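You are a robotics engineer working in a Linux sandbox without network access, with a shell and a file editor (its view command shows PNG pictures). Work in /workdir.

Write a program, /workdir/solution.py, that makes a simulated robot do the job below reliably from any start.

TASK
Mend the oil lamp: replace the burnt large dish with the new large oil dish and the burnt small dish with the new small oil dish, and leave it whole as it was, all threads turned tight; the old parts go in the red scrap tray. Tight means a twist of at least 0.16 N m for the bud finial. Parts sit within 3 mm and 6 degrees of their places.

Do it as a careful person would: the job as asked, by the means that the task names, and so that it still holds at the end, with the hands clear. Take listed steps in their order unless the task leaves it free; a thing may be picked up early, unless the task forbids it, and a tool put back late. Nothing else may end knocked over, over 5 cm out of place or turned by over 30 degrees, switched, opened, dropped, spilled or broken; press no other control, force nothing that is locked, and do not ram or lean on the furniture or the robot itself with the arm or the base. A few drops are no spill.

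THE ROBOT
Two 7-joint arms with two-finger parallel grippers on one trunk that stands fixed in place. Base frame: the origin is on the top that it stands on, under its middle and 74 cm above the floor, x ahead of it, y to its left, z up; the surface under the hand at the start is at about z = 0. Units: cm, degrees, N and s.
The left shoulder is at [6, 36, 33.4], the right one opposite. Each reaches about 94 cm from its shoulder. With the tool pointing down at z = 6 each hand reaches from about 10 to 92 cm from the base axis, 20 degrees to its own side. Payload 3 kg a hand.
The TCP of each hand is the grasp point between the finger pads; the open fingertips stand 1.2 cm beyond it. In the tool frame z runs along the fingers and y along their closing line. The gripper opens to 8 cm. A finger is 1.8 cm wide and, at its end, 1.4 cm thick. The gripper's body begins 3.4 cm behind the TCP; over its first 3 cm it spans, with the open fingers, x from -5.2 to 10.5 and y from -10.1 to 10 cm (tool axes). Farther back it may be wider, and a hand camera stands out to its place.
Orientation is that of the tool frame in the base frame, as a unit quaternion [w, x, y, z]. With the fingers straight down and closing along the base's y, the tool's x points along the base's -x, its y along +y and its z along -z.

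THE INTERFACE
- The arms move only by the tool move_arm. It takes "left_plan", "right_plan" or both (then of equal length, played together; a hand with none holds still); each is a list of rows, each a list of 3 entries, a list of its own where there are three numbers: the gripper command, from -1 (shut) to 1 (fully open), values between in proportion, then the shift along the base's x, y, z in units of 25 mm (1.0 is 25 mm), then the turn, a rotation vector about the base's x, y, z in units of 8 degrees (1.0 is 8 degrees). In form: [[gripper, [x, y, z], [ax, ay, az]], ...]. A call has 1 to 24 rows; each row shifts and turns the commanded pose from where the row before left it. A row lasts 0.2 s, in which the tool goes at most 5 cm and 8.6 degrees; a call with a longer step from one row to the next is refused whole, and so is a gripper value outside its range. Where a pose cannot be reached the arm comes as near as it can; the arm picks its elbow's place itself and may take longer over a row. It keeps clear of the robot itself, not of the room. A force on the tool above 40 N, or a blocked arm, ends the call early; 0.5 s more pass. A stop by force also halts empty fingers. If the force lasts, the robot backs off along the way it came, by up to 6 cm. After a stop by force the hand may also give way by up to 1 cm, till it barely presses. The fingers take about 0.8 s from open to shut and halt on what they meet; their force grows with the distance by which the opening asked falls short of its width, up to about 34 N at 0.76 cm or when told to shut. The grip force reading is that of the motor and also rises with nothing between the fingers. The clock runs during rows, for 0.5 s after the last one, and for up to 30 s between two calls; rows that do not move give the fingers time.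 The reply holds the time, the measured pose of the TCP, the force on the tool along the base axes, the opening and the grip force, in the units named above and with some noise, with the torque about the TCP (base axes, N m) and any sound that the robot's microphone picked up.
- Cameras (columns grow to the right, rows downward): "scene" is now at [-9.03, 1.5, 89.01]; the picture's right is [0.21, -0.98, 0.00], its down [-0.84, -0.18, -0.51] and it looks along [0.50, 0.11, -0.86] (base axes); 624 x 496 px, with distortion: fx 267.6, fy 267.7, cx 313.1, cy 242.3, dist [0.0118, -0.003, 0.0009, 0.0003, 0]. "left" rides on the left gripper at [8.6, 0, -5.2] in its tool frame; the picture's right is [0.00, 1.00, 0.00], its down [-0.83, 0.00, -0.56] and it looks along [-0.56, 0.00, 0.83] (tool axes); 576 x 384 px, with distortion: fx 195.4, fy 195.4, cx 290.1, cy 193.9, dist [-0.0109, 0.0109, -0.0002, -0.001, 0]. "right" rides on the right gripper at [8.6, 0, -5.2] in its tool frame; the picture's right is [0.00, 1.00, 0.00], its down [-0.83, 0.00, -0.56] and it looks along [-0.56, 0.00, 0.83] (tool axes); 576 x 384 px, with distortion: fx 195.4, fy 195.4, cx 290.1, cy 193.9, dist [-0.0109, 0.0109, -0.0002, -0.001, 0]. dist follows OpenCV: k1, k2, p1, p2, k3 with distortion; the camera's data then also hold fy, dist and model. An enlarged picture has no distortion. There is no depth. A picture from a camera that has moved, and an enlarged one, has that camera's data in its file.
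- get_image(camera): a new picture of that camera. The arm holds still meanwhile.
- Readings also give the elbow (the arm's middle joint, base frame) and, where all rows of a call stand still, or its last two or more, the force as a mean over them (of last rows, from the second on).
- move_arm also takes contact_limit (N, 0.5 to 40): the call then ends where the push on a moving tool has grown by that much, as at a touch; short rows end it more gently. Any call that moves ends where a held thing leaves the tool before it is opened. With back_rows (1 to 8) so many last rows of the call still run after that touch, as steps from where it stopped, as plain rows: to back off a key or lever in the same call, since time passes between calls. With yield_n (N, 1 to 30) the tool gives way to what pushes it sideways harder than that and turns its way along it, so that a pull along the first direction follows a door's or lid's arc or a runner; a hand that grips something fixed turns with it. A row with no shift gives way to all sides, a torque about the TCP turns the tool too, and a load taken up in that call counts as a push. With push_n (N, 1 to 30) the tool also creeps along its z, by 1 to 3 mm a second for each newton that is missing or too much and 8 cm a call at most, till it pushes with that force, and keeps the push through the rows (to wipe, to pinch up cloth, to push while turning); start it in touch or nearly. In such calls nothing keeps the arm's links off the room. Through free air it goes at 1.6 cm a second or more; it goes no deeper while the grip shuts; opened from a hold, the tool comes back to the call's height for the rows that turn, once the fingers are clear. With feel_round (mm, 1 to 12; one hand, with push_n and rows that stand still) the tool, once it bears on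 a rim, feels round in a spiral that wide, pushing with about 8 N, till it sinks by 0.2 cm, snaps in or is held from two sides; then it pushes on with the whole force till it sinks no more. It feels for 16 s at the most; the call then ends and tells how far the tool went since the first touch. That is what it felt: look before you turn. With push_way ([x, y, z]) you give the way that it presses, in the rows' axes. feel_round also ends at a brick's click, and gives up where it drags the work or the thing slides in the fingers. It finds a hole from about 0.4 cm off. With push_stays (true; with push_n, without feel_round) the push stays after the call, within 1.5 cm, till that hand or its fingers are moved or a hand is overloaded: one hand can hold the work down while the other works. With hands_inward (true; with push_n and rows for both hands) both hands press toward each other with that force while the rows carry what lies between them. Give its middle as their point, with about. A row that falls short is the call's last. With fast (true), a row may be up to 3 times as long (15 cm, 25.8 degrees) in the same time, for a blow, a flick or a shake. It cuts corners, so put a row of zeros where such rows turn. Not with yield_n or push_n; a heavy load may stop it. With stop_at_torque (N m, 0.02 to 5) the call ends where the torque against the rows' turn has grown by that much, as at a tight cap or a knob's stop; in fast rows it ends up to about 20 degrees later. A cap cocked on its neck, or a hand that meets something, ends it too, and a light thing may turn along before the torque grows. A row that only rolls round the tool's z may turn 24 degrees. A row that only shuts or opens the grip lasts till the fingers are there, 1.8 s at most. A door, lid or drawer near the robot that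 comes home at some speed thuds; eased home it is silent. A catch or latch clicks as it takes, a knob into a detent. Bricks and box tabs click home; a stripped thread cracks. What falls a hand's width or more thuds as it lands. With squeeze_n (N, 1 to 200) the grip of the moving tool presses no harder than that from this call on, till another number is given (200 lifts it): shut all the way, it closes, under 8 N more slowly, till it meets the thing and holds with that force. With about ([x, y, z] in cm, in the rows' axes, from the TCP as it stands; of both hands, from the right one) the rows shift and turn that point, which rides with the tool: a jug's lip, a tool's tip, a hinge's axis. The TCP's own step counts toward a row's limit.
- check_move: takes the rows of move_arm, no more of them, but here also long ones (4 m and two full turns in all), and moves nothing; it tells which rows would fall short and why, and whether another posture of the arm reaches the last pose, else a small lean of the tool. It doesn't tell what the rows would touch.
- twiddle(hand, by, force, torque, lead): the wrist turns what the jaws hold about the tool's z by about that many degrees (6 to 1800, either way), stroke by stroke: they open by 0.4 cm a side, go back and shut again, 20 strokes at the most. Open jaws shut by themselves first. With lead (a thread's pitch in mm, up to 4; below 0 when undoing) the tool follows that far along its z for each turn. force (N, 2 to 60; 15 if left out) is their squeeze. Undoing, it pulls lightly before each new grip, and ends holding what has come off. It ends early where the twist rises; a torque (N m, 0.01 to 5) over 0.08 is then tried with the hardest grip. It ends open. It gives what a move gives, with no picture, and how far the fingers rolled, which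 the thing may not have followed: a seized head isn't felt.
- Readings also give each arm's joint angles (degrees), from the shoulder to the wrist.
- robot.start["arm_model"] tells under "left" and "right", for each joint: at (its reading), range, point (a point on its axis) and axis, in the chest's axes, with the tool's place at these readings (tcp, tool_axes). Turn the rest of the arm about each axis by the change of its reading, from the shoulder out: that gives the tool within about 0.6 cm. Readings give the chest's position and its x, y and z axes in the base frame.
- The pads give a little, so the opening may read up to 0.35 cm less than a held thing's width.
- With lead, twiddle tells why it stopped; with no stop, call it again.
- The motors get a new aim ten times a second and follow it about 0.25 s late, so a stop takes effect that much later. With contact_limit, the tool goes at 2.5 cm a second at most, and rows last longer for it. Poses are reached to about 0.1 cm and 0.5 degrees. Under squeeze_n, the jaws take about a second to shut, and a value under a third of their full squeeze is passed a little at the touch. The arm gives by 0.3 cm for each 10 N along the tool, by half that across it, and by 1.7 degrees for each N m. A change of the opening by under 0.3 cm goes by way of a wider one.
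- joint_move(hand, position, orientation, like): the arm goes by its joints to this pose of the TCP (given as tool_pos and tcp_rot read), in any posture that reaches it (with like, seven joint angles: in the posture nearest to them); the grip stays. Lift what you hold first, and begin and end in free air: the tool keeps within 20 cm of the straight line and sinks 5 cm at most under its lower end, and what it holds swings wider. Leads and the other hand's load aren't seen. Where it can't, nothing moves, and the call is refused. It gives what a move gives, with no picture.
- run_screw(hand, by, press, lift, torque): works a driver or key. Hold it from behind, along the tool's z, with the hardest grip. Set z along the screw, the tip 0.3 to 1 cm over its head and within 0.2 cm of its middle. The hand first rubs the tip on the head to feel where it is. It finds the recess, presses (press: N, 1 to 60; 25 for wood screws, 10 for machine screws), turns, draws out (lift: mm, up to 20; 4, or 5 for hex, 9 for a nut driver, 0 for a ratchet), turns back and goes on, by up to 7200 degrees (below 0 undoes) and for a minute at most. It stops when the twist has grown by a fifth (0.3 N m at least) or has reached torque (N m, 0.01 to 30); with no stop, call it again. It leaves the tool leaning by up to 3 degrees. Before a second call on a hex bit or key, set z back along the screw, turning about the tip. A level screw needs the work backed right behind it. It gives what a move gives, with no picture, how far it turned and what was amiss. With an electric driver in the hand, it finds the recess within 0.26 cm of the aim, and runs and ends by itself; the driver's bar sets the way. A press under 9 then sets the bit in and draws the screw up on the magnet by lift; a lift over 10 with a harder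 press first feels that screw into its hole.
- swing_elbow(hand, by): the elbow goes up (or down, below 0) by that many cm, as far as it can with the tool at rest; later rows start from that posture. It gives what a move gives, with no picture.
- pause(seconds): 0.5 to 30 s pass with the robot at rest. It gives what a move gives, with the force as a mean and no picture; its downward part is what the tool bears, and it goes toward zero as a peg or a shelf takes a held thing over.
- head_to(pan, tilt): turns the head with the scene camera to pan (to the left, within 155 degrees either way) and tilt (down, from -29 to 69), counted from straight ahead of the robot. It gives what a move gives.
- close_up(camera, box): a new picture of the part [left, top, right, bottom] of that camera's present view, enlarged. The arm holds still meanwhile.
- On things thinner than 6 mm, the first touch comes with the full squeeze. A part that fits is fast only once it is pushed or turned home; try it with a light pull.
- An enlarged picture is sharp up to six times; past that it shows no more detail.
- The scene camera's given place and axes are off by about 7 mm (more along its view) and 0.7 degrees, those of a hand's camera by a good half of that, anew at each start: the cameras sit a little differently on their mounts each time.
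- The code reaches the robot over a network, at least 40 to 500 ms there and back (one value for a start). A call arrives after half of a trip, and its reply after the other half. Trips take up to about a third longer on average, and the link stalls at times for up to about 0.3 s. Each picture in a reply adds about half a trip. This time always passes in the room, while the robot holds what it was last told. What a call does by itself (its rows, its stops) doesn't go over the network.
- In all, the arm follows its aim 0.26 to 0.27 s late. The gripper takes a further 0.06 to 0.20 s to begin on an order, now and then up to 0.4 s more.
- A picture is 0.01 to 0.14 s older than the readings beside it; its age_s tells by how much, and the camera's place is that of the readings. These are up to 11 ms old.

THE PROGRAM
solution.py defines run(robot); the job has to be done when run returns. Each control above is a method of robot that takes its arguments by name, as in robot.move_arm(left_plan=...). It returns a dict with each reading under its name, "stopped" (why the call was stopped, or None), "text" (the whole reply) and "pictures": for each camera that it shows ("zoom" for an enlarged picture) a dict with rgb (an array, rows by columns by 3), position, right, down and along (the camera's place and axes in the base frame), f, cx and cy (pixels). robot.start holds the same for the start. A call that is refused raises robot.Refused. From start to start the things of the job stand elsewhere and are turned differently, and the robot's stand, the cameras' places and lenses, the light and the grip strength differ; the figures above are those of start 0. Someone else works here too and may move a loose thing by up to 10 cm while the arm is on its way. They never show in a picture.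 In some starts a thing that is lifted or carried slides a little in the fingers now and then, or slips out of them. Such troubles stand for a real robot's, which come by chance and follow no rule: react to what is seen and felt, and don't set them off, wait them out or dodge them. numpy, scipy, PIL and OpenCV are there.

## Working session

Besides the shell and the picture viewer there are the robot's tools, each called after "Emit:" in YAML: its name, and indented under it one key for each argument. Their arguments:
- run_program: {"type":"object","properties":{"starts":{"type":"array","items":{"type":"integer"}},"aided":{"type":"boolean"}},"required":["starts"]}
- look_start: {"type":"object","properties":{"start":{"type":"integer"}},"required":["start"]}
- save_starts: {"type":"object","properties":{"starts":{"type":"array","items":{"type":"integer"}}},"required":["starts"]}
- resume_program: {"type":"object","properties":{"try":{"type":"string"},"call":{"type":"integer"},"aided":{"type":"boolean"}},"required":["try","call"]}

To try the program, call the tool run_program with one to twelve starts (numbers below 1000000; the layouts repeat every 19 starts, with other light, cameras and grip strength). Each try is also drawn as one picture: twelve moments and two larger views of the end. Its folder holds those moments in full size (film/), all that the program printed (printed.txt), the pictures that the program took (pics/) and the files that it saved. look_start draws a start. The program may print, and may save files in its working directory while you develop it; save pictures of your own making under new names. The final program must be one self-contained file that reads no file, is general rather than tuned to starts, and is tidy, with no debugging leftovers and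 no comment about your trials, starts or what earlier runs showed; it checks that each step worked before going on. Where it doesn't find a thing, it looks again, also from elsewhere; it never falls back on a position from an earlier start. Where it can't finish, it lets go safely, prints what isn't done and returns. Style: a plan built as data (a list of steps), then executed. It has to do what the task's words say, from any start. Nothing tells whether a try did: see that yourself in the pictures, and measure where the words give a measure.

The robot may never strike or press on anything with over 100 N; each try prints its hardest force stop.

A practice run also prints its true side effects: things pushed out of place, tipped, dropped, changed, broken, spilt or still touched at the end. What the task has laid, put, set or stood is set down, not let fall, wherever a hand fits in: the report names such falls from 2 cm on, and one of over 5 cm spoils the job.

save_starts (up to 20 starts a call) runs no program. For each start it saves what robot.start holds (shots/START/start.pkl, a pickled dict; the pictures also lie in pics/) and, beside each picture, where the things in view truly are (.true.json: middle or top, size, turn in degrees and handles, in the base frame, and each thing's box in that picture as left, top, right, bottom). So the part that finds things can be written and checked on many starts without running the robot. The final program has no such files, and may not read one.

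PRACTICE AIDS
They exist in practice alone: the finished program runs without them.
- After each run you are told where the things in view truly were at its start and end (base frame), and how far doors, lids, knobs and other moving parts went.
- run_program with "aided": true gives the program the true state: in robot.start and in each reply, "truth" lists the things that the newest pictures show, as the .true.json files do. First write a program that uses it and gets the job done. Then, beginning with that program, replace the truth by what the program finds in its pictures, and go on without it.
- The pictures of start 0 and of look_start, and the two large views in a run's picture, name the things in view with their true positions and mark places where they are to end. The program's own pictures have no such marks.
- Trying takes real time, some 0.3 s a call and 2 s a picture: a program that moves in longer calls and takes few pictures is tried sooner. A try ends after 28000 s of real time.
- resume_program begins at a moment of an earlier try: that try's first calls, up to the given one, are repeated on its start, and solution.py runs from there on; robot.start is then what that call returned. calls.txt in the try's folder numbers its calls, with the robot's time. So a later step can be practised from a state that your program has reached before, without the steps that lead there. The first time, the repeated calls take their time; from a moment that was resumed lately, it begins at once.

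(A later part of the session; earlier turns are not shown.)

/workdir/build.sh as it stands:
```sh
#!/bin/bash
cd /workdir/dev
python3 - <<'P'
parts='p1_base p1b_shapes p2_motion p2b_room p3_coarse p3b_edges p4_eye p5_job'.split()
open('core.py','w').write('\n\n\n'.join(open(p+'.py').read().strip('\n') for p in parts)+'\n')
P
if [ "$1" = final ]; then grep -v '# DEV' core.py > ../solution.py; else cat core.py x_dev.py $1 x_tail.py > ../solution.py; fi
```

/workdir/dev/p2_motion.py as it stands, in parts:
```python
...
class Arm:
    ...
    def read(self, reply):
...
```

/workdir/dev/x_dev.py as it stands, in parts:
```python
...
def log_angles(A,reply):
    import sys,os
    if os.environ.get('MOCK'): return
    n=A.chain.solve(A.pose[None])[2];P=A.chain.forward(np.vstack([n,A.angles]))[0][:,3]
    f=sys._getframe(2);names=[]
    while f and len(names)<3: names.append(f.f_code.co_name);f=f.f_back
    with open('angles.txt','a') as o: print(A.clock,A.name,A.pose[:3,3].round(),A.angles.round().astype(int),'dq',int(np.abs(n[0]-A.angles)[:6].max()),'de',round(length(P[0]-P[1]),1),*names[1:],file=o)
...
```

```bash
cd /workdir && sed -n 330,790p dev/p5_job.py
```

```text
                tools = part.pose @ grip.poses
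                marks = self.work_marks(arm, part, part.pose, tools, grip.opening, idle, others)
                balls = placed_balls(tools, tool_balls(grip.opening))
                for each in others:
                    gaps = each.shape.distance(carry(inverse(each.pose), balls[..., :3])) - 0.75 * balls[..., 3]
                    marks = np.minimum(marks, 2 * gaps.min(1))
                failures = sum(length((pose[:3, 3] - part.middle())[:2]) < 8 for pose in arm.shunned)
                marks = np.minimum(marks, marks / 3 ** failures)
                best = (np.minimum(marks, 2) - np.abs(arm.chain.spin(tools) - arm.chain.spin(arm.aim)) / 1000).argmax()
                yield Way(arm, grip, grip.poses[best], marks[best], idle)

    def setting_marks(self, part, way, poses):
        return self.work_marks(way.arm, part, poses[0], poses @ way.pose, way.grip.opening, way.idle)

    def free_spots(self, part):
        """Bare places on the table, each with its distance from whatever else is there."""
        room = self.room.clearance(np.insert(self.spots + Z, 3, part.shape.radius, 1)[:, None], [part])
        room = np.min([room, length(self.spots - self.foot.pose[:3, 3]) - 13]
                      + [length(self.spots - arm.chain.shoulder * [1, 1, 0]) - 22 for arm in self.arms], 0)
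        if not (room > 2).any():
            raise Trouble(f"there is no room on the table for the {part.name}")
        return self.spots[room > 2], room[room > 2]

    def targets(self, part, destination, spot=None):
        """Poses in which a part may be left at a destination, each with how welcome it is."""
        radius, yaws, posture = part.shape.radius, ROUND, np.eye(4)
        if destination == "lamp":
            places, welcome = [self.foot.pose[:3, 3] + Z * part.seat], 0.0
            yaws = self.spouts + SPOUT_SPACING * np.arange(5) if part.shape.rim else ROUND
        elif destination == "tray":
            half_x, half_y = TRAY_HALF - radius - 1.4
            places = carry(self.room.tray, grid(np.linspace(-half_x, half_x, 3), [-half_y, half_y], [TRAY_FLOOR]))
            gaps = np.min([length(places - other.pose[:3, 3]) - radius - other.shape.radius
                           for other in self.room.known() if other is not part], 0)
            free = gaps >= min(0.2, gaps.max())
            places, welcome, yaws = places[free], np.minimum(gaps[free], 2) / 4, np.arange(0, 360, 15)
        elif spot is not None:
            places, welcome = [spot], 0.0
        else:
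            places, room = self.free_spots(part)
            welcome = np.minimum(room, 11) / 4 - length(places - self.foot.pose[:3, 3]) / 30
        if destination == "loose":
            posture = shift([-part.shape.height / 2, 0, radius - 0.05]) @ turn(Y, 90)
        poses = np.array([upright(place, yaw) @ posture for place in places for yaw in yaws])
        return poses, np.repeat(welcome, len(yaws))

    def goal_place(self, destination):
        return (self.room.tray if destination == "tray" else self.foot.pose)[:3, 3]

    def relays(self, part, firsts, lasts):
        """For each first way, the best spot from which one of the last ways can go on: (mark, way, place, spot)."""
        spots, room = self.free_spots(part)
        poses, onward = self.targets(part, "table")[0], np.full(len(spots), -9.0)
        for way, mark in lasts:
            if mark > BARELY:
                marks = self.setting_marks(part, way, poses).reshape(len(spots), -1)
                any_yaw = np.min([np.roll(marks, k, 1) for k in range(3)], 0).max(1)
                onward = np.maximum(onward, np.minimum(any_yaw, mark))
        distances = length(spots - part.pose[:3, 3])
        welcome = np.minimum(room, 8) / 16 - distances / 400 - (distances < 4)
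        for way in sorted(firsts, key=lambda way: -way.mark)[:10]:
            marks = np.minimum(self.setting_marks(part, way, poses).reshape(len(spots), -1).max(1), onward)
            best = (np.minimum(marks, 1.5) + welcome).argmax()
            yield min(way.mark, marks[best]) - 0.05, way, "table", spots[best]

    def preference(self, part, mark, way):
        """Ample room counts most, then a calibrated camera, then a hand that points down."""
        return min(mark, 1.2), self.eyes[way.arm].calibrated, mark + lean(part.pose @ way.pose) / 25

    def choose(self, part, destination):
        """How to move a part: the way to take it, where to leave it, and on which spot of the table.

        Where no usual grip can both take it and bring it there, it is left where one can go on.
        """
        poses, goal = self.targets(part, destination)[0], self.goal_place(destination)
        usual = list(self.ways(part, grips(part.shape), goal))
        arms = [self.screwing_arm()] if part is self.finial and destination == "lamp" else self.arms
        lasts = [(way, self.setting_marks(part, way, poses).max()) for way in usual if way.arm in arms]
        choices = [(min(way.mark, mark), way, destination, None) for way, mark in lasts]
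        if max(choice[0] for choice in choices) < ENOUGH:
            choices += self.relays(part, [way for way in usual if way.mark > BARELY], lasts)
        if max(choice[0] for choice in choices) < ENOUGH:
            unusual = [way for way in self.ways(part, grips(part.shape, True), goal) if way.mark > BARELY]
            choices += self.relays(part, unusual, lasts)
            if not part.shape.rim:
                choices += [(min(way.mark, 0.1 + way.mark / 50), way, "loose", None) for way in unusual]
        mark, *best = max(choices, key=lambda choice: self.preference(part, *choice[:2]))
        if mark < BARELY:
            raise Trouble(f"no hand can bring the {part.name} to the {destination}")
        return best

    def choose_target(self, arm, destination, spot=None):
        part = arm.load
        poses, welcome = self.targets(part, destination, spot)
        if destination == "loose":
            poses = poses @ turn(Z, -bearing(arm.hold[2, :3]))
        tools = arm.setting(poses)
        marks = self.work_marks(arm, part, poses[0], tools, arm.grasp.opening)
        if marks.max() < BARELY:
            raise Trouble(f"the {arm.name} hand cannot set the {part.name} down at the {destination}")
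        if part is self.finial and destination == "lamp":
            turning = np.abs(arm.chain.spin(tools) - self.stroke(arm)[1]) / 30
        else:
            turning = np.abs(arm.chain.spin(tools) - arm.chain.spin(arm.aim)) / 400
        merit = np.minimum(marks, 2) + np.minimum(marks, 0.5) * 20 + welcome - turning
        for _ in range(6):
            best = merit.argmax()
            if self.room.route(arm, raised(tools[best], self.lift_for(poses[best]))):
                break
            merit[length(tools[:, :3, 3] - tools[best, :3, 3]) < 4] -= 5
        return poses[best]

    # ------------------------------------------------------------ taking and setting down

    def take(self, part, way):
        """Pick a part up, unless a close look shows that it lies otherwise than was thought."""
        arm, lift, planned = way.arm, self.lift_for(part.pose), part.pose @ way.pose
        arm.opening = way.grip.opening
        self.travel_to(arm, raised(planned, lift))
        self.look(arm, part)
        tool = part.pose @ way.pose
        if length(tool[:3, 3] - planned[:3, 3]) > 0.7:
            return
        near = tool @ shift(-2.2 * Z)
        stopped = arm.follow(line(arm.aim, near, 2.0) + [near]) or arm.go(tool, 0.4, contact_limit=6)
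        show(arm, 'at grip', stopped)  # DEV
        if length(tool[:3, 3] - arm.pose[:3, 3]) < 0.5:
            if not stopped:
                arm.settle(tool, 0.06)
            arm.set_jaws(0)
        if not way.grip.thickness[0] < arm.width < way.grip.thickness[1]:
            arm.shunned.append(tool)
            raise Trouble(f"the {arm.name} hand did not get hold of the {part.name}")
        arm.load, arm.hold, arm.grasp, part.place = part, inverse(arm.pose) @ part.pose, way.grip, "hand"
        away = (part.middle() - self.foot.middle()) * [1, 1, 0]
        overhang = LARGE_DISH.radius + max(part.shape.radius, 3) - length(away)
        if overhang > 0 and part.middle()[2] < 4 and len(self.stack()) > 1:
            arm.go(shift(unit(away) * overhang + Z) @ arm.aim, 0.5, contact_limit=10)
        stopped = arm.go(raised(arm.aim, lift), 1.0)
        if stopped:
            raise Trouble(f"the {part.name} did not come up: {stopped}")
        self.eyes[arm].measure_load()

    def lower(self, arm, height, push, fine=0.7):
        """Bring the TCP down to a height, giving way sideways, until the load rests. The last part goes slowly."""
        stuck = 0
        for _ in range(12):
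            before = arm.pose[2, 3]
            levels = [before]
            while levels[-1] > height:
                levels.append(levels[-1] - (0.45 if levels[-1] > height + fine + 0.45 else 0.12))
            stopped = arm.follow([raised(arm.aim, level - before) for level in levels[1:]], contact_limit=push)
            show(arm, f'lower {arm.pose[2,3]-height:.2f}', stopped)  # DEV
            stuck = stuck + 1 if arm.pose[2, 3] > before - 0.08 else 0
            if not stopped or stuck == 2 or arm.pose[2, 3] < height + fine - 0.15:
                break
            arm.rest(3)
            sideways = arm.force * [1, 1, 0]
            if length(sideways) > 0.8:
                arm.go(shift(unit(sideways) * (0.03 + length(sideways) / 70)) @ arm.aim)

    def thread_on(self, arm, tool):
        """Bring the load's hole over the tip of the rod and a little way down it."""
        level = raised(tool, ROD_TOP - arm.load.seat)
        over = raised(level, 0.25)
        arm.follow(line(arm.aim, raised(level, 1.5)) + [over, over])
        arm.settle(over, 0.04)
        if arm.load is not self.finial:
            self.lower(arm, level[2, 3] - 0.7, 3.5, 0.3)
            if arm.pose[2, 3] > level[2, 3] - 0.4:
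                raise Trouble(f"the {arm.load.name} does not go over the rod")

    def let_go(self, arm, place):
        part = arm.unload(place)
        arm.aim = arm.pose
        above, back = raised(arm.aim, self.lift_for(part.pose)), arm.aim @ shift(-2.2 * Z)
        arm.set_jaws(arm.grasp.opening)
        arm.follow(line(arm.aim, back, 0.8) + line(back, above, 2.0) + [above])

    def approach_tray(self, arm):
        """Bring the load over the tray, and follow the tray if it stands elsewhere than was thought."""
        for height in (12, 15, 18, 22):
            self.travel_to(arm, raised(arm.setting(self.choose_target(arm, "tray")), height))
            arm.load.pose = arm.pose @ arm.hold
            picture = self.overview(arm, self.room.known() + [arm.load])
            before = self.room.tray
            score, self.room.tray = follow_tray(picture, before)
            report_tray(picture, before, self.room.tray, 0, score)  # DEV
            if score > 0.27 and length(self.room.tray[:3, 3] - before[:3, 3]) < 2.5:
                return
        raise Trouble("the tray is not where it should be")

    def check_in_tray(self, picture, part):
        """Count a dish as lost if the picture shows the tray's floor in its place, or the table round it."""
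        within = carry(part.pose, ring(2.0, 1.0, ROUND))
        around = carry(part.pose, ring(part.shape.radius + 0.6, 1.5, ROUND))
        print('   in tray', part.name, picture.colour_at("red", within).mean(), picture.colour_at("wood", around).mean(), picture.colour_at("red", around).mean())  # DEV
        if (picture.colour_at("red", within).mean() > 0.3
                or picture.colour_at("wood", around).mean() > picture.colour_at("red", around).mean() + 0.5):
            part.place = "lost"

    def put(self, arm, destination, spot):
        part, on_lamp = arm.load, destination == "lamp"
        if destination == "tray":
            self.approach_tray(arm)
        pose = self.choose_target(arm, destination, spot)
        self.travel_to(arm, raised(arm.setting(pose), self.lift_for(pose)))
        if on_lamp:
            self.look(arm, self.foot)
            pose[:2, 3] = self.foot.pose[:2, 3]
        self.eyes[arm].measure_load(on_lamp)
        tool = arm.setting(pose)
        if on_lamp:
            self.thread_on(arm, tool)
        else:
            arm.go(raised(tool, 3.0))
        rise = THREAD_LENGTH if on_lamp and part is self.finial else 0.0
        self.lower(arm, tool[2, 3] + rise - 0.35, 8 if on_lamp and part.shape is STEM else 3.5)
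        if arm.pose[2, 3] > tool[2, 3] + rise + (0.12 if rise else 0.4):
            arm.shunned += [] if on_lamp else [tool]
            raise Trouble(f"the {part.name} does not go all the way down")
        if rise:
            self.roll_to(arm, self.stroke(arm)[0], True, stop_at_torque=0.12)
        self.let_go(arm, destination)
        if destination != "loose":
            place = self.foot.pose[:2, 3] if on_lamp else part.pose[:2, 3]
            part.pose = upright([*place, pose[2, 3] + rise], bearing(part.pose[:3, 0]))
        self.look(arm, part)
        if destination == "tray":
            self.check_in_tray(self.overview(arm), part)

    def move(self, name, destination):
        part = self.parts[name]
        for _ in range(10):
            if part.place == destination:
                return
            if not self.foot.measured:
                self.set_aside()
                self.calibrate(self.screwing_arm())
            if part.place == "lost":
                self.find(part)
                continue
            arm, stop, spot = next((arm for arm in self.arms if arm.load is part), None), destination, None
            if arm is None:
                way, stop, spot = self.choose(part, destination)
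                arm = way.arm
                print(name, arm.name, stop, spot, round(way.mark, 2))  # DEV
                if (stop == "lamp" and not self.eyes[arm].calibrated
                        and len(self.viewpoints(arm, self.foot.middle())) > 20):
                    self.calibrate(arm)
                self.make_way_for(arm, [part.pose[:3, 3], self.goal_place(stop) if spot is None else spot])
                self.take(part, way)
            if arm.load:
                self.put(arm, stop, spot)
        raise Trouble(f"the {name} has not come to the {destination}")

    # ------------------------------------------------------------ the thread

    def on_finial(self, spin, rise):
        """The tool's pose on the finial, when that stands rise over its seat."""
        return upright(self.foot.pose[:3, 3] + Z * (self.finial.seat + FINIAL.grip[1] + rise), spin) @ FINGERS_DOWN

    def spin_range(self, arm, idle=None):
        """The widest range of spins, as (least, most, mark), through which the tool can turn on the finial."""
        middle = bearing(self.foot.pose[:3, 3] - arm.chain.shoulder) - arm.chain.sense * arm.chain.limits[6].mean()
        spins = middle + span(140, 5)
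        marks = self.room.comfort(arm, [self.on_finial(spin, 0) for spin in spins], FINIAL.opening, self.stack(), idle)
        runs, count = ndimage.label(marks > 0)
        if not count:
            return middle, middle, -1.0
        longest = runs == np.bincount(runs)[1:].argmax() + 1
        return spins[longest][0], spins[longest][-1], marks[longest].max()

    def screwing_arm(self):
        """The arm that has the most room to turn the finial."""
        def room_to_turn(arm):
            least, most, mark = self.spin_range(arm, self.resting_pose(self.room.other(arm), [self.foot.middle()])[1])
            return (most - least) * min(mark, 1.0) + 30 * self.eyes[arm].calibrated
        return max(self.arms, key=room_to_turn)

    def stroke(self, arm):
        """The least and the most spin of a stroke. It is a whole number of the finial's eight sides long."""
        least, most, _ = self.spin_range(arm)
        stroke = (most - least) // 45 * 45
        if stroke < 45:
            raise Trouble("there is no room to turn the finial")
        return (least + most - stroke) / 2, (least + most + stroke) / 2

    def roll_to(self, arm, spin, along_thread=False, **options):
        start, change = arm.aim, spin - arm.chain.spin(arm.aim)
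        turns = np.linspace(0, change, int(abs(change) / (20 if along_thread else 23)) + 2)[1:]
        lead = THREAD_PITCH / 360 * along_thread
        return arm.follow([raised(start, lead * angle) @ turn(Z, -angle) for angle in turns], **options)

    def finial_rise(self, arm):
        """Look how far the finial stands over its seat."""
        view, scene = self.look(arm, self.foot), self.room.known()
        rises, shares = np.arange(0, THREAD_LENGTH + 0.3, 0.04), []
        for rise in rises:
            self.finial.pose = raised(self.foot.pose, self.finial.seat + rise)
            shares.append(support([view], [self.finial], scene))
        rise = rises[np.argmax(shares)]
        self.finial.pose = raised(self.foot.pose, self.finial.seat + rise)
        report(view, [self.finial], scene)  # DEV
        if max(shares) < BORNE_OUT - 0.1:       # brass stands out but faintly against brass
            self.finial.place = "lost"
            raise Trouble("the finial does not stand on the rod")
        return rise

    def reach_finial(self):
        """Bring the open hand round the finial. Return the arm, the ends of its stroke and the finial's rise."""
        arm = self.screwing_arm()
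        if not self.eyes[arm].calibrated or not self.foot.measured:
            self.calibrate(arm)
        self.make_way_for(arm, [self.foot.middle()])
        arm.opening, spin = FINIAL.opening, np.clip(arm.chain.spin(arm.aim), *self.stroke(arm))
        self.travel_to(arm, self.on_finial(spin, 5.5))
        rise = self.finial_rise(arm)
        stopped = arm.go(self.on_finial(spin, 4.5)) or arm.go(self.on_finial(spin, rise), 0.5, contact_limit=6)
        if stopped:
            raise Trouble(f"the {arm.name} hand did not get round the finial: {stopped}")
        return arm, *self.stroke(arm), rise

    def grip_finial(self, arm, spin, rise):
        """Open the hand, turn it back to a spin and shut it on the finial."""
        arm.set_jaws(FINIAL.opening)
        self.roll_to(arm, spin)
        arm.settle(self.on_finial(spin, rise), 0.1)
        arm.aim = arm.pose
        arm.set_jaws(0)
        if not FINIAL.thickness[0] < arm.width < FINIAL.thickness[1]:
            raise Trouble(f"the {arm.name} hand did not get hold of the finial")

    def unscrew(self):
        """Undo the finial stroke by stroke, until a light pull lifts it off."""
        if self.finial.place != "lamp":
            return
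        arm, least, most, first = self.reach_finial()
        lead = THREAD_PITCH * (most - least) / 360
        for rise in np.arange(first, THREAD_LENGTH + 0.4, lead):
            self.grip_finial(arm, least, min(rise, THREAD_LENGTH))
            stopped = self.roll_to(arm, most, True)
            show(arm, f'undo {rise:.2f}', stopped)  # DEV
            if stopped:
                raise Trouble(f"the finial does not turn: {stopped}")
            if rise + lead > THREAD_LENGTH - 0.1:
                before = arm.aim
                self.finial.pose[2, 3] = self.finial.seat + THREAD_LENGTH
                hold = inverse(arm.pose) @ self.finial.pose
                if not arm.go(raised(before, 0.6), 0.1, contact_limit=3.5):
                    arm.load, arm.hold, arm.grasp, self.finial.place = self.finial, hold, grips(FINIAL)[0], "hand"
                    arm.go(raised(arm.aim, 4), 1.0)
                    self.eyes[arm].measure_load()
                    return
                arm.go(before)
        raise Trouble("the finial does not come off")

    def tighten(self):
        """Turn the finial down until it seats, then to the torque; check that it is both down and tight."""
        self.move("finial", "lamp")
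        arm, least, most, first = self.reach_finial()
        for rise in np.arange(first, -0.3, -THREAD_PITCH * (most - least) / 360):
            self.grip_finial(arm, most, max(rise, 0))
            stopped = self.roll_to(arm, least, True, stop_at_torque=0.12)
            show(arm, f'do {rise:.2f}', stopped)  # DEV
            if stopped and rise < 0.25:
                break
        reply = arm.read(self.robot.twiddle(hand=arm.name, by=180, force=30, torque=TIGHT, lead=10 * THREAD_PITCH))
        print(reply['text'][reply['text'].index('head pan'):])  # DEV
        arm.aim = arm.pose
        arm.set_jaws(FINIAL.opening)
        arm.go(raised(arm.aim, 5.5), 1.5)
        self.finial.pose[2, 3] = self.finial.seat + max(rise, 0)
        rise = self.finial_rise(arm)
        if rise > max(0.3, first - 0.1):
            self.unscrew()
        if rise > 0.2 or "torque asked" not in (reply["stopped"] or ""):
            raise Trouble("the finial is not yet down and tight")

    # ------------------------------------------------------------ the end, and mishaps

    def inspect(self):
        """See from the head that the old dishes are still in the tray, and leave the hands clear."""
        picture = next(self.overviews())
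        for part in self.room.parts:
            if part.colour == "dark":
                self.check_in_tray(picture, part)
                self.move(part.name, "tray")
        self.withdraw()

    def back_off(self):
        """Open empty hands and lift low ones."""
        for arm in self.arms:
            arm.aim = arm.pose
            if arm.load is None and arm.opening == 0:
                arm.set_jaws(arm.width + 1.0)
            if arm.aim[2, 3] < 18:
                near_lamp = length(arm.aim[:2, 3] - self.foot.pose[:2, 3]) < 8
                arm.go(raised(arm.aim, 19 - arm.aim[2, 3] if near_lamp else 5), 0.5, contact_limit=15)

    def set_aside(self):
        """Set down by touch whatever a hand holds, to be looked at and taken anew."""
        for arm in self.arms:
            if arm.load:
                self.travel_to(arm, raised(arm.setting(self.choose_target(arm, "table")), 6))
                self.lower(arm, 1.0, 3.5)
                self.let_go(arm, "lost")
                self.eyes[arm].calibrated = False

    def perform(self, action, arguments):
        """Try a step until it has worked; after each mishap back off, and after every second one begin afresh."""
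        for attempt in range(ATTEMPTS):
            try:
                if attempt:
                    self.back_off()
                if attempt and attempt % 2 == 0:
                    self.set_aside()
                action(self, *arguments)
                return True
            except (Trouble, self.robot.Refused) as trouble:
                print("Trouble:", trouble)
                dump_state(self)  # DEV
        return False

    def give_up(self):
        self.back_off()
        self.set_aside()
        self.withdraw()


ATTEMPTS = 8
PLAN = [
    ("see how the hand cameras sit", Job.align_cameras, ()),
    ("find the lamp, the new dishes and the tray", Job.survey, ()),
    ("unscrew the finial", Job.unscrew, ()),
    ("stand the finial aside", Job.move, ("finial", "table")),
    ("put the burnt small dish in the tray", Job.move, ("burnt small dish", "tray")),
    ("stand the stem aside", Job.move, ("stem", "table")),
    ("put the burnt large dish in the tray", Job.move, ("burnt large dish", "tray")),
    ("fit the new large dish", Job.move, ("new large dish", "lamp")),
    ("fit the stem", Job.move, ("stem", "lamp")),
    ("fit the new small dish", Job.move, ("new small dish", "lamp")),
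    ("screw the finial on tight", Job.tighten, ()),
    ("check the tray and draw the hands back", Job.inspect, ()),
]


def run(robot):
    job = Job(robot)
    for number, (_, action, arguments) in enumerate(PLAN):
        print('==', _, job.arms[0].clock, job.arms[1].clock)  # DEV
        if not job.perform(action, arguments):
            job.perform(Job.give_up, ())
            print("Not done:", "; ".join(step[0] for step in PLAN[number:]))
            return
    print("The lamp is mended.")
```

```bash
cd /workdir && cat dev/x_dev.py dev/x_tail.py; sed -n 150,185p runs/039_start1016/calls.txt; head -3 runs/039_start1016/calls.txt
```

```text
import pickle
np.set_printoptions(suppress=True,precision=2,linewidth=200)
NAMES={'foot':'oil lamp foot','stem':'lamp stem','finial':'bud finial','new large dish':'large oil dish','new small dish':'small oil dish','burnt large dish':'burnt large dish','burnt small dish':'burnt small dish'}
COUNT=[0]
def truth(r): return {t['name']:t for t in r.get('truth') or []}
def hub(t):
    k=.33 if 'large' in t['name'] else .22 if 'small' in t['name'] else 0
    c=np.array(t['centre'])-ring(k,0,t['yaw']-90);c[2]=t['foot_top_z'][0];return upright(c,t['yaw']-90)
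def show(A,tag='',st=None): print('  ',tag,'F',A.force.round(1),'w',A.width,(st or '')[28:60])
def dump(eye,reply,name,view):
    COUNT[0]+=1;view.number=COUNT[0];view.truth=truth(reply)
    pickle.dump(dict(hand=eye.arm.name,tool=view.tool,width=view.opening,error=eye.error,truth=view.truth,pic=reply['pictures'][name],parts=[]),open(f'v{COUNT[0]:03d}.pkl','wb'))
def versus(view,p):
    t=view.truth.get(NAMES[p.name])
    if not t: return f'at {p.pose[:3,3]} lean {lean(p.pose):.1f} yaw {bearing(p.pose[:3,0])%72:.0f}'
    c=np.array([*hub(t)[:2,3],t['centre'][2]])
    return f"err {p.middle()-c} lean {lean(p.pose):.1f}/{t['tilt']}"+' BIG'*int(length(p.middle()-c)>.17)
def report(view,parts,scene):
    p=parts[-1]
    pickle.dump([(q.name,q.place,q.pose) for q in parts],open(f'f{view.number:03d}.pkl','wb'))
    print(f'   v{view.number} {p.name} {p.place} sup {support([view],parts,scene):.2f} {support([view],[p],scene):.2f}',versus(view,p))
def report_tray(view,old,new,before,score):
    t=view.truth.get('red scrap tray');c=t['centre'][:2] if t else old[:2,3];y=t['yaw'] if t else bearing(old[:3,0])
    print('   tray',before,old[:2,3]-c,round(wrap(bearing(old[:3,0])-y,180)),'->',round(score,2),new[:2,3]-c,round(wrap(bearing(new[:3,0])-y,180)))
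def dump_find(views,guess,known,places):
    pickle.dump(dict(views=[v.number for v in views],guess=(guess.name,guess.pose),known=[(q.name,q.place,q.pose) for q in known],places=places),open(f'find{views[0].number:03d}.pkl','wb'))
    print(f'   FIND v{views[0].number} {guess.name} n {len(places)} sup {support(views,[guess],known+[guess]):.2f}',guess.middle(),versus(max(views,key=lambda v:NAMES[guess.name] in v.truth),guess))
def log_angles(A,reply):
    import sys,os
    if os.environ.get('MOCK'): return
    n=A.chain.solve(A.pose[None])[2];P=A.chain.forward(np.vstack([n,A.angles]))[0][:,3]
    f=sys._getframe(2);names=[]
    while f and len(names)<3: names.append(f.f_code.co_name);f=f.f_back
    with open('angles.txt','a') as o: print(A.clock,A.name,A.pose[:3,3].round(),A.angles.round().astype(int),'dq',int(np.abs(n[0]-A.angles)[:6].max()),'de',round(length(P[0]-P[1]),1),*names[1:],file=o)
STATES=[0]
def dump_state(J):
    STATES[0]+=1
    if STATES[0]>6: return
    pickle.dump(dict(parts=[(p.name,p.place,p.pose,p.measured) for p in J.room.parts],walls=J.room.walls,leaflet=J.room.leaflet,tray=J.room.tray,spots=J.spots,spouts=J.spouts,
      arms=[dict(pose=a.pose,aim=a.aim,angles=a.angles,width=a.width,opening=a.opening,load=a.load and a.load.name,hold=a.hold,grasp=a.grasp and (a.grasp.poses,a.grasp.opening,a.grasp.thickness),shunned=a.shunned,error=J.eyes[a].error,cal=J.eyes[a].calibrated) for a in J.arms]),open(f'state{STATES[0]}.pkl','wb'))

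_run=run
def run(robot):
    import contextlib,traceback
    with open('log.txt','w',buffering=1) as f, contextlib.redirect_stdout(f):
        try: _run(robot)
        except Exception: traceback.print_exc(file=f)
    L=open('log.txt').read().strip().split('\n')
    print(sum(l.startswith('Trouble') for l in L),'troubles /',L[-1][:90])
150 246.8 s close_up
151 248.7 s move_arm
152 250.5 s move_arm
153 251.5 s move_arm
154 252.5 s move_arm
155 253.5 s move_arm
156 255.9 s move_arm
157 256.0 s close_up
158 258.6 s move_arm
159 260.8 s move_arm
160 261.9 s move_arm
161 262.8 s move_arm
162 262.9 s get_image
163 264.3 s move_arm
164 265.4 s move_arm
165 266.8 s joint_move
166 267.7 s move_arm
167 267.8 s close_up
168 268.8 s move_arm
169 272.3 s move_arm
170 273.8 s move_arm
171 275.6 s move_arm
172 275.6 s close_up
173 275.9 s get_image
174 279.1 s move_arm
175 280.4 s joint_move
176 281.8 s joint_move
177 284.0 s move_arm
178 286.3 s move_arm
179 288.6 s move_arm
180 290.1 s joint_move
181 291.4 s move_arm
182 291.4 s close_up
183 292.9 s move_arm
184 294.7 s move_arm
185 295.7 s move_arm
1 0.9 s move_arm
2 1.0 s get_image
3 2.0 s move_arm
```

```bash
cd /workdir && grep -n "DEV" dev/p2_motion.py; ./build.sh; tail -3 solution.py
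```

```text
118:        self.moment = np.array(reply[self.name + "_moment"])  # DEV
121:        self.clock = reply['clock']  # DEV
122:        log_angles(self, reply)  # DEV
123:        if reply.get('stopped') or 'sound' in reply['text']: print('   STOP', self.name, self.clock, reply.get('stopped'), [l for l in reply['text'].split(chr(10)) if 'sound' in l])  # DEV
195:        print('   posture', self.name, self.clock, self.aim[:3, 3].round(), self.angles.round(), '->', angles.round(), facing)  # DEV
198:                before = self.angles  # DEV
201:                print('      ', self.clock, self.angles.round(), 'bulge', (self.chain.forward((before + self.angles)[None] / 2)[2][0, :3, 3] - self.pose[:3, 3]).round(1))  # DEV
        except Exception: traceback.print_exc(file=f)
    L=open('log.txt').read().strip().split('\n')
    print(sum(l.startswith('Trouble') for l in L),'troubles /',L[-1][:90])
```

```bash
cd /workdir && python3 - <<'P'
p='dev/p2_motion.py';s=open(p).read()
s=s.replace("""        log_angles(self, reply)  # DEV
""","""        log_angles(self, reply)  # DEV
        if 'out of reach' in reply['text']: print('   REACH', self.name, self.clock, [l[:400] for l in reply['text'].split(chr(10)) if 'out of reach' in l])  # DEV
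""")
open(p,'w').write(s)
P
./build.sh
```

```text
(no output)
```

Emit:
run_program:
  starts: [1016,1023]

```text
start 1016: the program ran to its end; ended at 613 s after 399 calls; force stops 0; side effects: none; picture: runs/040_start1016/film.png
truly, at the start (base frame, cm): oil lamp foot middle [35.2, -21.1, 5.7], turned -84.0 degrees; large oil dish middle [51.3, 13.2, 1.0], turned 160.0 degrees; lamp stem middle [35.2, -21.1, 7.5], turned -84.0 degrees; small oil dish middle [42.0, 28.9, 1.0], turned -147.0 degrees; bud finial middle [35.2, -21.1, 13.5], turned -84.0 degrees; burnt large dish middle [34.9, -21.1, 5.4], turned -84.0 degrees; burnt small dish middle [35.0, -21.1, 11.3], turned -84.0 degrees; scrap top [34.0, -46.0, 0.4], turned -90.0 degrees; leaflet middle [61.4, -26.2, 13.3], turned -85.0 degrees; red scrap tray middle [34.0, -46.0, 1.1], turned -90.0 degrees
truly, at the end (base frame, cm): oil lamp foot middle [35.2, -21.0, 5.7], turned -85.0 degrees; large oil dish middle [35.5, -21.1, 5.4], turned 60.0 degrees; lamp stem middle [35.3, -21.0, 7.5], turned -118.0 degrees; small oil dish middle [34.9, -21.0, 11.3], turned -85.0 degrees; bud finial middle [35.2, -21.0, 13.5], turned 68.0 degrees; burnt large dish middle [28.4, -45.5, 1.4], turned -174.0 degrees; burnt small dish middle [41.5, -46.0, 1.4], turned -84.0 degrees; scrap top [34.0, -46.0, 0.4], turned -90.0 degrees; red scrap tray middle [34.0, -46.0, 1.1], turned -90.0 degrees
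1 troubles / The lamp is mended.

start 1023: the program ran to its end; ended at 1004 s after 664 calls; force stops 0; side effects: none; picture: runs/040_start1023/film.png
truly, at the start (base frame, cm): oil lamp foot middle [21.3, -31.3, 5.7], turned -107.0 degrees; large oil dish middle [16.1, -10.5, 1.0], turned -29.0 degrees; lamp stem middle [21.3, -31.3, 7.5], turned -107.0 degrees; small oil dish middle [17.2, 8.2, 1.0], turned -49.0 degrees; bud finial middle [21.3, -31.3, 13.5], turned -107.0 degrees; burnt large dish middle [21.0, -31.2, 5.4], turned -107.0 degrees; burnt small dish middle [21.1, -31.2, 11.3], turned -107.0 degrees; leaflet middle [57.5, -33.6, 13.3], turned -89.0 degrees
truly, at the end (base frame, cm): oil lamp foot middle [21.3, -31.2, 5.7], turned -107.0 degrees; large oil dish middle [21.1, -31.2, 5.4], turned -108.0 degrees; lamp stem middle [21.4, -31.2, 7.5], turned 133.0 degrees; small oil dish middle [21.3, -31.5, 11.3], turned -35.0 degrees; bud finial middle [21.3, -31.2, 13.5], turned -103.0 degrees; burnt large dish middle [18.7, -55.8, 1.4], turned -141.0 degrees; burnt small dish middle [30.9, -55.8, 1.4], turned -170.0 degrees; red scrap tray middle [24.0, -56.0, 1.1], turned -90.0 degrees
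3 troubles / The lamp is mended.
```

```bash
cd /workdir && awk '/== put the burnt large/,/== fit the new small/' runs/040_start1016/log.txt | cut -c1-420 | head -90; awk '$1>230 && $1<380' runs/040_start1016/angles.txt | cut -c1-140 | awk 'NR%2==0' | head -70
```

```text
== put the burnt large dish in the tray 236.2 207.6
burnt large dish left tray None 1.78
   posture right 239.4 [ 13. -77.  36.] [-52. -26. -26. 138. -12.  66.  10.] -> [-80. -23.   0. 139.  -0.  65.  -0.] None
       241.0 [-78. -24.  -2. 139.  -1.  65.   1.] bulge [-0.1  0.   0.4]
   v21 burnt large dish lamp sup 0.87 0.83 at [ 35.2  -20.99   4.4 ] lean 0.0 yaw 42
   at grip F [-0.5 -0.9 -0.3] w 1.26 
   v22 burnt large dish hand sup 0.84 0.84 at [ 35.13 -20.85  13.39] lean 0.9 yaw 42
   posture left 257.5 [ 30. -31.  15.] [ 45.  38.  27. 102. -41.  30. -48.] -> [ 70.  34.   0. 104. -11.  24. -67.] None
       259.0 [ 69.  34.   2. 104. -14.  25. -65.] bulge [-0.3  0.3 -1. ]
   posture left 262.1 [ 30. -43.  15.] [ 42.  64.  46.  70. -46.  40. -94.] -> [  72.   53.    0.   72.   14.   33. -122.] None
   tray 0 [0. 0.] 0 -> 0.58 [-1.23  0.23] -2
   posture left 263.1 [ 30. -43.  15.] [ 42.  64.  46.  70. -46.  40. -94.] -> [  72.   53.    0.   72.   14.   33. -122.] None
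   posture left 264.6 [ 30. -42.  12.] [ 41.  67.  47.  71. -46.  39. -99.] -> [  72.   54.    0.   73.   18.   33. -131.] None
   posture left 267.5 [ 30. -40.  25.] [  33.   58.   58.   74.  -40.   51. -112.] -> [  70.   42.    0.   75.   19.   46. -140.] None
       268.8 [  42.   49.   40.   75.  -20.   46. -121.] bulge [-0.5 -0.  -0.7]
       270.2 [  55.   44.   22.   75.   -1.   45. -131.] bulge [-0.2  0.1 -0.6]
   v24 burnt large dish hand sup 0.92 0.92 at [ 28.44 -45.68   5.44] lean 0.2 yaw 25
   STOP left 276.7 stopped in row 11 (left hand): the force on the tool changed by as much as was asked; the commanded pose now lies on the row's line, as far along as the tool got []
   lower 0.42 F [-0.4 -0.1  0.3] w 0.33 ): the force on the tool changed
   v25 burnt large dish tray sup 0.84 0.84 at [ 28.44 -45.78   0.4 ] lean 0.0 yaw 24
   in tray burnt large dish -1.0 -1.0 0.6666666666666666
== fit the new large dish 279.9 242.0
new large dish right lamp None 1.03
   posture left 279.9 [ 30. -40.   8.] [  44.   66.   38.   73.  -30.   33. -119.] -> [  71.   57.    0.   74.   27.   32. -149.] None
       282.1 [  55.   60.   21.   75.   -4.   30. -133.] bulge [-0.4  0.1 -0.5]
   posture left 283.7 [ 30. -40.  13.] [  47.   57.   32.   76.  -18.   34. -125.] -> [  71.   51.    0.   76.   25.   35. -147.] None
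   posture left 284.8 [ 31. -36.  15.] [  43.   48.   32.   89.  -14.   32. -114.] -> [  69.   43.    0.   88.   24.   34. -137.] None
       286.1 [  55.   44.   17.   89.    5.   32. -126.] bulge [-0.1  0.2 -0.5]
   posture right 299.3 [ 42. -30.  25.] [-20. -31.  30. 158.  19.  51. -36.] -> [  9. -27.   0. 159.  -0.  48. -21.] None
       301.3 [ -6. -28.  16. 159.  10.  49. -28.] bulge [-0.1 -0.   0.2]
       302.5 [  9. -27.   0. 159.   0.  48. -21.] bulge [-0.   0.   0.2]
   posture right 306.7 [ 30. -11.  25.] [ 26. -30.  21. 160.  13.  50.   6.] -> [ 46. -29.   0. 160.  -0.  49.  16.] None
       308.1 [ 44. -29.   1. 160.   1.  49.  15.] bulge [0.1 0.  0.3]
   posture right 314.3 [ 40. -19.  24.] [  57.  -23.  -31.  155.  -16.   46. -103.] -> [  27.  -20.    0.  156.   -0.   44. -115.] None
       315.6 [  42.  -21.  -16.  156.   -8.   45. -109.] bulge [0.  0.  0.1]
       316.8 [  28.  -20.   -0.  156.   -0.   45. -114.] bulge [ 0.  -0.   0.1]
   camera right [ 0.02  0.02 -0.01] [ 0.19 -0.13  0.12] [0.8, 0.84, 0.8, 0.81]
   v27 foot lamp sup 0.80 0.80 at [ 35.22 -21.03   0.  ] lean 0.0 yaw 0
   posture left 325.8 [45. 43. 36.] [ 11. -30. -19. 143. -10.  66.   9.] -> [-10. -29.   0. 143.  -0.  66.   0.] None
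       327.2 [ -9. -28.  -0. 143.  -0.  66.   0.] bulge [-0.1 -0.   0.2]
   v31 new large dish table sup 0.86 0.86 at [51.15 12.95  0.  ] lean 0.0 yaw 70
   at grip F [ 0.2 -0.4 -0.7] w 1.31 
   v32 new large dish hand sup 0.83 0.83 at [50.96 12.85  4.89] lean 1.5 yaw 69
   v33 foot lamp sup 0.79 0.79 at [ 35.24 -21.     0.  ] lean 0.0 yaw 0
   v34 new large dish hand sup 0.85 0.85 at [ 35.16 -21.01  13.31] lean 0.5 yaw 42
   v35 new large dish hand sup 0.85 0.85 at [ 35.15 -21.03  13.31] lean 0.5 yaw 42
   lower -0.12 F [ 0.4  0.  -2.5] w 0.34 
   STOP right 357.4 stopped in row 21 (right hand): the force on the tool changed by as much as was asked; the commanded pose now lies on the row's line, as far along as the tool got []
   lower 0.34 F [-0.6 -0.3 -2.3] w 0.34 d): the force on the tool change
   v36 new large dish lamp sup 0.86 0.81 at [ 35.3  -20.96   4.4 ] lean 0.0 yaw 42
== fit the stem 328.7 360.7
stem left lamp None 1.58
   posture right 365.7 [ 45. -41.  29.] [ 20. -24. -22. 147. -22.  62. -41.] -> [ -3. -23.   0. 148. -13.  60. -49.] None
       367.2 [ -2. -23.  -1. 148. -13.  60. -48.] bulge [ 0.  -0.   0.3]
   posture left 377.6 [39. -3.  9.] [ 19.  22.  28. 134. -22.  27.  86.] -> [ 50.  19.   0. 135.  -0.  26.  70.] None
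       378.9 [ 34.  20.  14. 135. -11.  26.  78.] bulge [-0.1  0.1 -0. ]
       380.2 [ 49.  19.   0. 135.  -0.  26.  70.] bulge [-0.   0.1 -0.1]
   v37 stem table sup 0.06 0.06 at [39.68 -4.63  0.  ] lean 0.0 yaw 42
   v38 stem table sup 0.85 0.85 at [40.85 -9.67  0.  ] lean 0.0 yaw 42
   v39 stem table sup 0.96 0.96 at [40.87 -9.65  0.  ] lean 0.0 yaw 42
stem left lamp None 1.93
   posture left 386.9 [40. -8. 13.] [ 33.  20.  19. 126. -11.  35. -35.] -> [ 52.  19.   0. 126.  -0.  35. -42.] None
       388.1 [ 50.  19.   1. 126.  -1.  35. -42.] bulge [-0.2  0.1 -0.2]
   v40 stem table sup 0.94 0.94 at [40.8  -9.67  0.  ] lean 0.0 yaw 42
   at grip F [ 0.2 -0.2 -0.4] w 4.21 
   v41 stem hand sup 0.92 0.92 at [40.72 -9.69  4.99] lean 0.2 yaw 42
   v42 new large dish lamp sup 0.82 0.79 at [ 35.22 -20.97   4.4 ] lean 0.0 yaw 42
   v43 stem hand sup 0.91 0.91 at [ 35.09 -21.02  13.36] lean 0.0 yaw 42
   v44 stem hand sup 0.85 0.85 at [ 35.09 -21.03  13.35] lean 0.0 yaw 42
   lower -0.14 F [-0.1 -0.7 -2.8] w 2.56 
   STOP left 412.8 stopped in row 19 (left hand): the force on the tool changed by as much as was asked; the commanded pose now lies on the row's line, as far along as the tool got []
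   lower 0.37 F [ 0.5 -0.6 -2.1] w 2.56 ): the force on the tool changed
   v45 stem lamp sup 0.84 0.90 at [ 35.23 -21.03   4.7 ] lean 0.0 yaw 42
== fit the new small dish 416.0 371.6
234.3 left [39. -3.  4.] [ 41  27   7 134 -11  20  28] dq 10 de 2.2 rest set_jaws
239.4 right [ 13. -77.  36.] [-52 -26 -26 138 -12  66  10] dq 28 de 6.6 cross travel_to
242.0 right [ 13. -77.  36.] [-78 -24  -2 139  -1  65   1] dq 2 de 0.5 cross travel_to
246.6 left [ 30. -19.  16.] [ 54  20  14 123 -48  30  -1] dq 14 de 2.4 cross travel_to
250.5 left [ 30. -19.   7.] [ 58  32   8 120 -60  24  11] dq 8 de 2.1 go take
252.5 left [ 30. -19.   7.] [ 58  32   8 120 -60  24  11] dq 8 de 2.1 rest set_jaws
257.5 left [ 30. -31.  15.] [ 45  38  27 102 -41  30 -48] dq 29 de 7.3 cross travel_to
262.1 left [ 30. -42.  14.] [ 42  64  46  70 -46  40 -94] dq 60 de 11.3 cross travel_to
264.6 left [ 30. -42.  12.] [ 41  67  47  71 -46  39 -99] dq 63 de 12.0 cross travel_to
267.5 left [ 30. -40.  25.] [  33   58   58   74  -40   51 -112] dq 60 de 13.1 go take_posture
270.2 left [ 30. -40.  25.] [  55   44   22   75   -1   45 -131] dq 21 de 4.4 cross travel_to
273.8 left [ 30. -40.   6.] [  44   68   37   72  -30   32 -120] dq 57 de 10.4 go put
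278.1 left [ 30. -40.   3.] [  46   72   36   70  -31   30 -120] dq 59 de 10.1 rest set_jaws
282.1 left [ 30. -40.   8.] [  55   60   21   75   -4   30 -133] dq 30 de 5.8 cross travel_to
284.8 left [ 31. -36.  15.] [  43   48   32   89  -14   32 -114] dq 38 de 8.8 cross travel_to
288.4 left [ 35. -18.  22.] [ 51  15   9 119  13  37 -88] dq 9 de 1.2 cross travel_to
292.9 left [42. 15. 36.] [ 33 -24  -2 139  -1  65   1] dq 2 de 0.6 cross travel_to
296.8 right [ 36. -60.  31.] [-52 -27  13 149   7  58 -16] dq 13 de 3.5 cross travel_to
301.3 right [ 42. -30.  25.] [ -6 -28  16 159  10  49 -28] dq 15 de 4.2 cross travel_to
303.6 right [ 42. -30.  25.] [  9 -27   0 159   0  48 -21] dq 0 de 0.1 cross travel_to
306.7 right [ 31. -11.  25.] [ 26 -30  21 160  13  50   6] dq 20 de 5.9 cross travel_to
308.9 right [ 30. -11.  25.] [ 44 -29   1 160   1  49  15] dq 1 de 0.4 cross travel_to
312.1 right [ 35. -15.  24.] [ 49 -26 -14 159  -8  47 -40] dq 13 de 3.4 cross travel_to
315.6 right [ 40. -18.  24.] [  42  -21  -16  156   -8   45 -109] dq 15 de 3.1 cross travel_to
318.9 right [ 43. -21.  23.] [  31  -16  -10  153   -4   43 -156] dq 10 de 1.6 cross travel_to
321.9 right [35. -8. 21.] [  45  -13   -1  153    0   39 -166] dq 1 de 0.2 cross travel_to
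325.8 left [45. 42. 36.] [ 11 -30 -19 143 -10  66   9] dq 20 de 5.7 cross travel_to
328.7 left [45. 50. 36.] [-15 -24  -5 139  -2  65   2] dq 5 de 1.2 cross travel_to
333.0 right [46. 15.  7.] [  56   36   -2  110  -41   31 -169] dq 1 de 0.5 cross travel_to
336.3 right [46. 14.  2.] [  57   43   -3  107  -43   29 -164] dq 3 de 1.0 go take
339.2 right [46. 14.  7.] [  55   36   -1  110  -41   32 -167] dq 0 de 0.2 go take
344.9 right [ 43. -10.  15.] [  45    9   -6  136  -15   50 -127] dq 5 de 0.5 cross travel_to
348.7 right [ 38. -16.  14.] [  44    3   -7  146  -14   53 -109] dq 6 de 0.2 thread_on put
350.8 right [ 38. -16.  14.] [  44    3   -7  146  -14   54 -109] dq 6 de 0.2 settle thread_on
357.4 right [ 38. -16.   7.] [  47   15  -10  145  -13   43 -108] dq 10 de 1.6 lower put
360.7 right [ 38. -16.  16.] [  46    0  -10  145  -14   57 -110] dq 9 de 0.1 let_go put
365.7 right [ 45. -41.  29.] [ 20 -24 -22 147 -22  62 -41] dq 23 de 5.2 cross travel_to
369.4 right [ 40. -54.  36.] [-18 -30  -7 143  -9  67 -18] dq 7 de 2.1 cross travel_to
374.4 left [42. 24. 25.] [  2 -23  18 156  10  46  28] dq 17 de 3.9 cross travel_to
378.9 left [39. -3.  9.] [ 34  20  14 135 -11  26  78] dq 15 de 3.0 cross travel_to
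```

```bash
cd /workdir && grep -n "==\|Trouble\|REACH\|FIND\|^[a-z]" runs/040_start1023/log.txt | cut -c1-400
```

```text
1:== see how the hand cameras sit 0.0 0.0
4:== find the lamp, the new dishes and the tray 0.9 1.9
24:== unscrew the finial 61.4 37.7
57:== stand the finial aside 220.0 37.7
68:== put the burnt small dish in the tray 237.1 37.7
69:burnt small dish left table [36.  9.  0.] 1.78
77:burnt small dish right tray None 1.86
104:== stand the stem aside 276.0 325.9
105:stem left table [39.  3.  0.] 1.5
119:== put the burnt large dish in the tray 380.4 352.8
120:burnt large dish left table [33. 21.  0.] 2.06
128:burnt large dish right tray None 1.86
151:== fit the new large dish 417.5 468.7
152:new large dish left lamp None 1.86
162:new large dish right table [33. 21.  0.] 1.26
187:Trouble: the new large dish does not go all the way down
188:Trouble: the right hand cannot set the new large dish down at the lamp
204:   FIND v40 new large dish n 578 sup 0.84 [38.89 24.12  1.03] at [38.89 24.12  0.03] lean 0.3 yaw 12
205:new large dish left lamp None 1.86
226:Trouble: the new large dish does not go over the rod
238:== fit the stem 695.6 640.5
239:stem left lamp None 0.86
252:== fit the new small dish 740.8 640.5
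253:new small dish left lamp None 1.86
261:new small dish left lamp None 1.86
272:== screw the finial on tight 775.9 640.5
273:finial left lamp None 2.19
313:head pan, tilt: [-24.7, 62.4]
314:fingers rolled: 17.0
315:strokes: 2
316:stopped: the twist at the wrist rose to the torque asked for
319:== check the tray and draw the hands back 978.0 640.5
```

```bash
cd /workdir && sed -n 151,237p runs/040_start1023/log.txt | grep -v "bulge\|posture" | cut -c1-200; grep -n -B8 Trouble runs/040_start1016/log.txt | cut -c1-300
cat > solution.py <<'P'
def run(robot):
    s=robot.start
    for k in ('clock','left_tool_pos','left_tcp_rot','left_joint angles','left_elbow','right_tool_pos','right_joint angles','right_elbow','stopped'): print(k,s.get(k))
    print([l for l in s['text'].split('\n') if 'reach' in l])
P
```

```text
== fit the new large dish 417.5 468.7
new large dish left lamp None 1.86
   v36 new large dish table sup 0.85 0.85 at [ 16.26 -10.19   0.  ] lean 0.0 yaw 25
new large dish right table [33. 21.  0.] 1.26
   v37 new large dish table sup 0.89 0.89 at [ 16.2  -10.21   0.  ] lean 0.0 yaw 25
   at grip F [-0.6  0.1  0.1] w 1.34 
   v38 new large dish hand sup 0.87 0.87 at [ 16.18 -10.05   4.83] lean 1.0 yaw 24
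   v39 new large dish hand sup 0.88 0.88 at [33.06 20.91  4.97] lean 0.6 yaw 0
   STOP right 547.0 stopped in row 9 (right hand): the force on the tool changed by as much as was asked; the commanded pose now lies on the row's line, as far along as the tool got []
   lower 0.81 F [-0.3  0.7 -0.1] w 0.23 ): the force on the tool changed
   STOP right 549.3 stopped in row 3 (right hand): the force on the tool changed by as much as was asked; the commanded pose now lies on the row's line, as far along as the tool got []
   lower 0.81 F [ 0.  -0.7  0. ] w 0.23 ): the force on the tool changed
   STOP right 551.7 stopped in row 3 (right hand): the force on the tool changed by as much as was asked; the commanded pose now lies on the row's line, as far along as the tool got []
   lower 0.81 F [ 0.2 -0.5  0.9] w 0.22 ): the force on the tool changed
Trouble: the new large dish does not go all the way down
Trouble: the right hand cannot set the new large dish down at the lamp
   STOP right 565.5 stopped in row 14 (right hand): the force on the tool changed by as much as was asked; the commanded pose now lies on the row's line, as far along as the tool got []
   lower 1.62 F [ 0.6 -0.2  1.3] w 0.22 d): the force on the tool change
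   STOP right 567.7 stopped in row 2 (right hand): the force on the tool changed by as much as was asked; the commanded pose now lies on the row's line, as far along as the tool got []
   lower 1.62 F [-0.4 -1.2 -0.1] w 0.22 ): the force on the tool changed
   STOP right 569.8 stopped in row 2 (right hand): the force on the tool changed by as much as was asked; the commanded pose now lies on the row's line, as far along as the tool got []
   lower 1.62 F [ 0.  -0.6 -0.1] w 0.22 ): the force on the tool changed
   lead 1.0 [39.07 23.63] last [39.12 23.99  1.43]
   FIND v40 new large dish n 578 sup 0.84 [38.89 24.12  1.03] at [38.89 24.12  0.03] lean 0.3 yaw 12
new large dish left lamp None 1.86
   v44 new large dish table sup 0.83 0.83 at [38.9  24.12  0.  ] lean 0.0 yaw 12
   at grip F [-0.6  0.2 -0.8] w 1.32 
   v45 new large dish hand sup 0.93 0.93 at [38.87 24.25  5.01] lean 0.5 yaw 11
   v46 foot lamp sup 0.83 0.83 at [ 21.36 -31.26   0.  ] lean 0.0 yaw 0
   v47 new large dish hand sup 0.84 0.84 at [ 21.38 -31.32  13.13] lean 1.8 yaw 18
   v48 new large dish hand sup 0.67 0.67 at [ 21.35 -31.3   13.16] lean 1.9 yaw 18
   STOP left 667.2 stopped in row 2 (left hand): the force on the tool changed by as much as was asked; the commanded pose now lies on the row's line, as far along as the tool got []
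   lower 0.76 F [-0.3  0.  -1.6] w 0.27 : the force on the tool changed 
   STOP left 669.3 stopped in row 2 (left hand): the force on the tool changed by as much as was asked; the commanded pose now lies on the row's line, as far along as the tool got []
   lower 0.78 F [ 0.6  0.6 -2. ] w 0.27 : the force on the tool changed 
   STOP left 671.5 stopped in row 2 (left hand): the force on the tool changed by as much as was asked; the commanded pose now lies on the row's line, as far along as the tool got []
   lower 0.71 F [ 0.3  0.  -1.6] w 0.27 : the force on the tool changed 
Trouble: the new large dish does not go over the rod
   v49 foot lamp sup 0.83 0.83 at [ 21.39 -31.24   0.  ] lean 0.0 yaw 0
   v50 new large dish hand sup 0.82 0.82 at [ 21.39 -31.24  13.49] lean 0.8 yaw 19
   v51 new large dish hand sup 0.84 0.84 at [ 21.34 -31.3   13.5 ] lean 1.3 yaw 18
   lower -0.07 F [ 0.6 -1.  -1.2] w 0.27 
   STOP left 684.3 stopped in row 3 (left hand): the force on the tool changed by as much as was asked; the commanded pose now lies on the row's line, as far along as the tool got []
   lower 5.97 F [ 0.7 -0.1 -2. ] w 0.27 : the force on the tool changed 
   STOP left 686.4 stopped in row 2 (left hand): the force on the tool changed by as much as was asked; the commanded pose now lies on the row's line, as far along as the tool got []
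   lower 5.98 F [ 0.5 -0.4 -2.6] w 0.27 : the force on the tool changed 
   STOP left 691.9 stopped in row 19 (left hand): the force on the tool changed by as much as was asked; the commanded pose now lies on the row's line, as far along as the tool got []
   lower 0.45 F [-0.3  0.6 -1.3] w 0.27 ): the force on the tool changed
   v52 new large dish lamp sup 0.83 0.72 at [ 21.38 -31.3    4.4 ] lean 0.0 yaw 19
163-   v53 finial table sup 0.86 0.86 at [60.11 33.01  0.  ] lean 0.0 yaw 72
164-   at grip F [-0.4 -0.3  0.4] w 3.62 
165-   v54 finial hand sup 0.89 0.89 at [60.05 32.96  4.97] lean 1.4 yaw 72
166-   v55 new small dish lamp sup 0.82 0.84 at [ 35.17 -21.07  10.3 ] lean 0.0 yaw 41
167-   v56 finial hand sup 0.89 0.89 at [ 35.2  -21.16  15.53] lean 1.0 yaw 18
168-   v57 finial hand sup 0.89 0.89 at [ 35.23 -21.17  15.53] lean 1.5 yaw 19
169-   STOP left 477.9 stopped in row 4 (left hand): the force on the tool changed by as much as was asked; the commanded pose now lies on the row's line, as far along as the tool got []
170-   lower 0.53 F [ 0.2 -0.9 -1.4] w 2.43 : the force on the tool changed 
171:Trouble: the finial does not go all the way down
```

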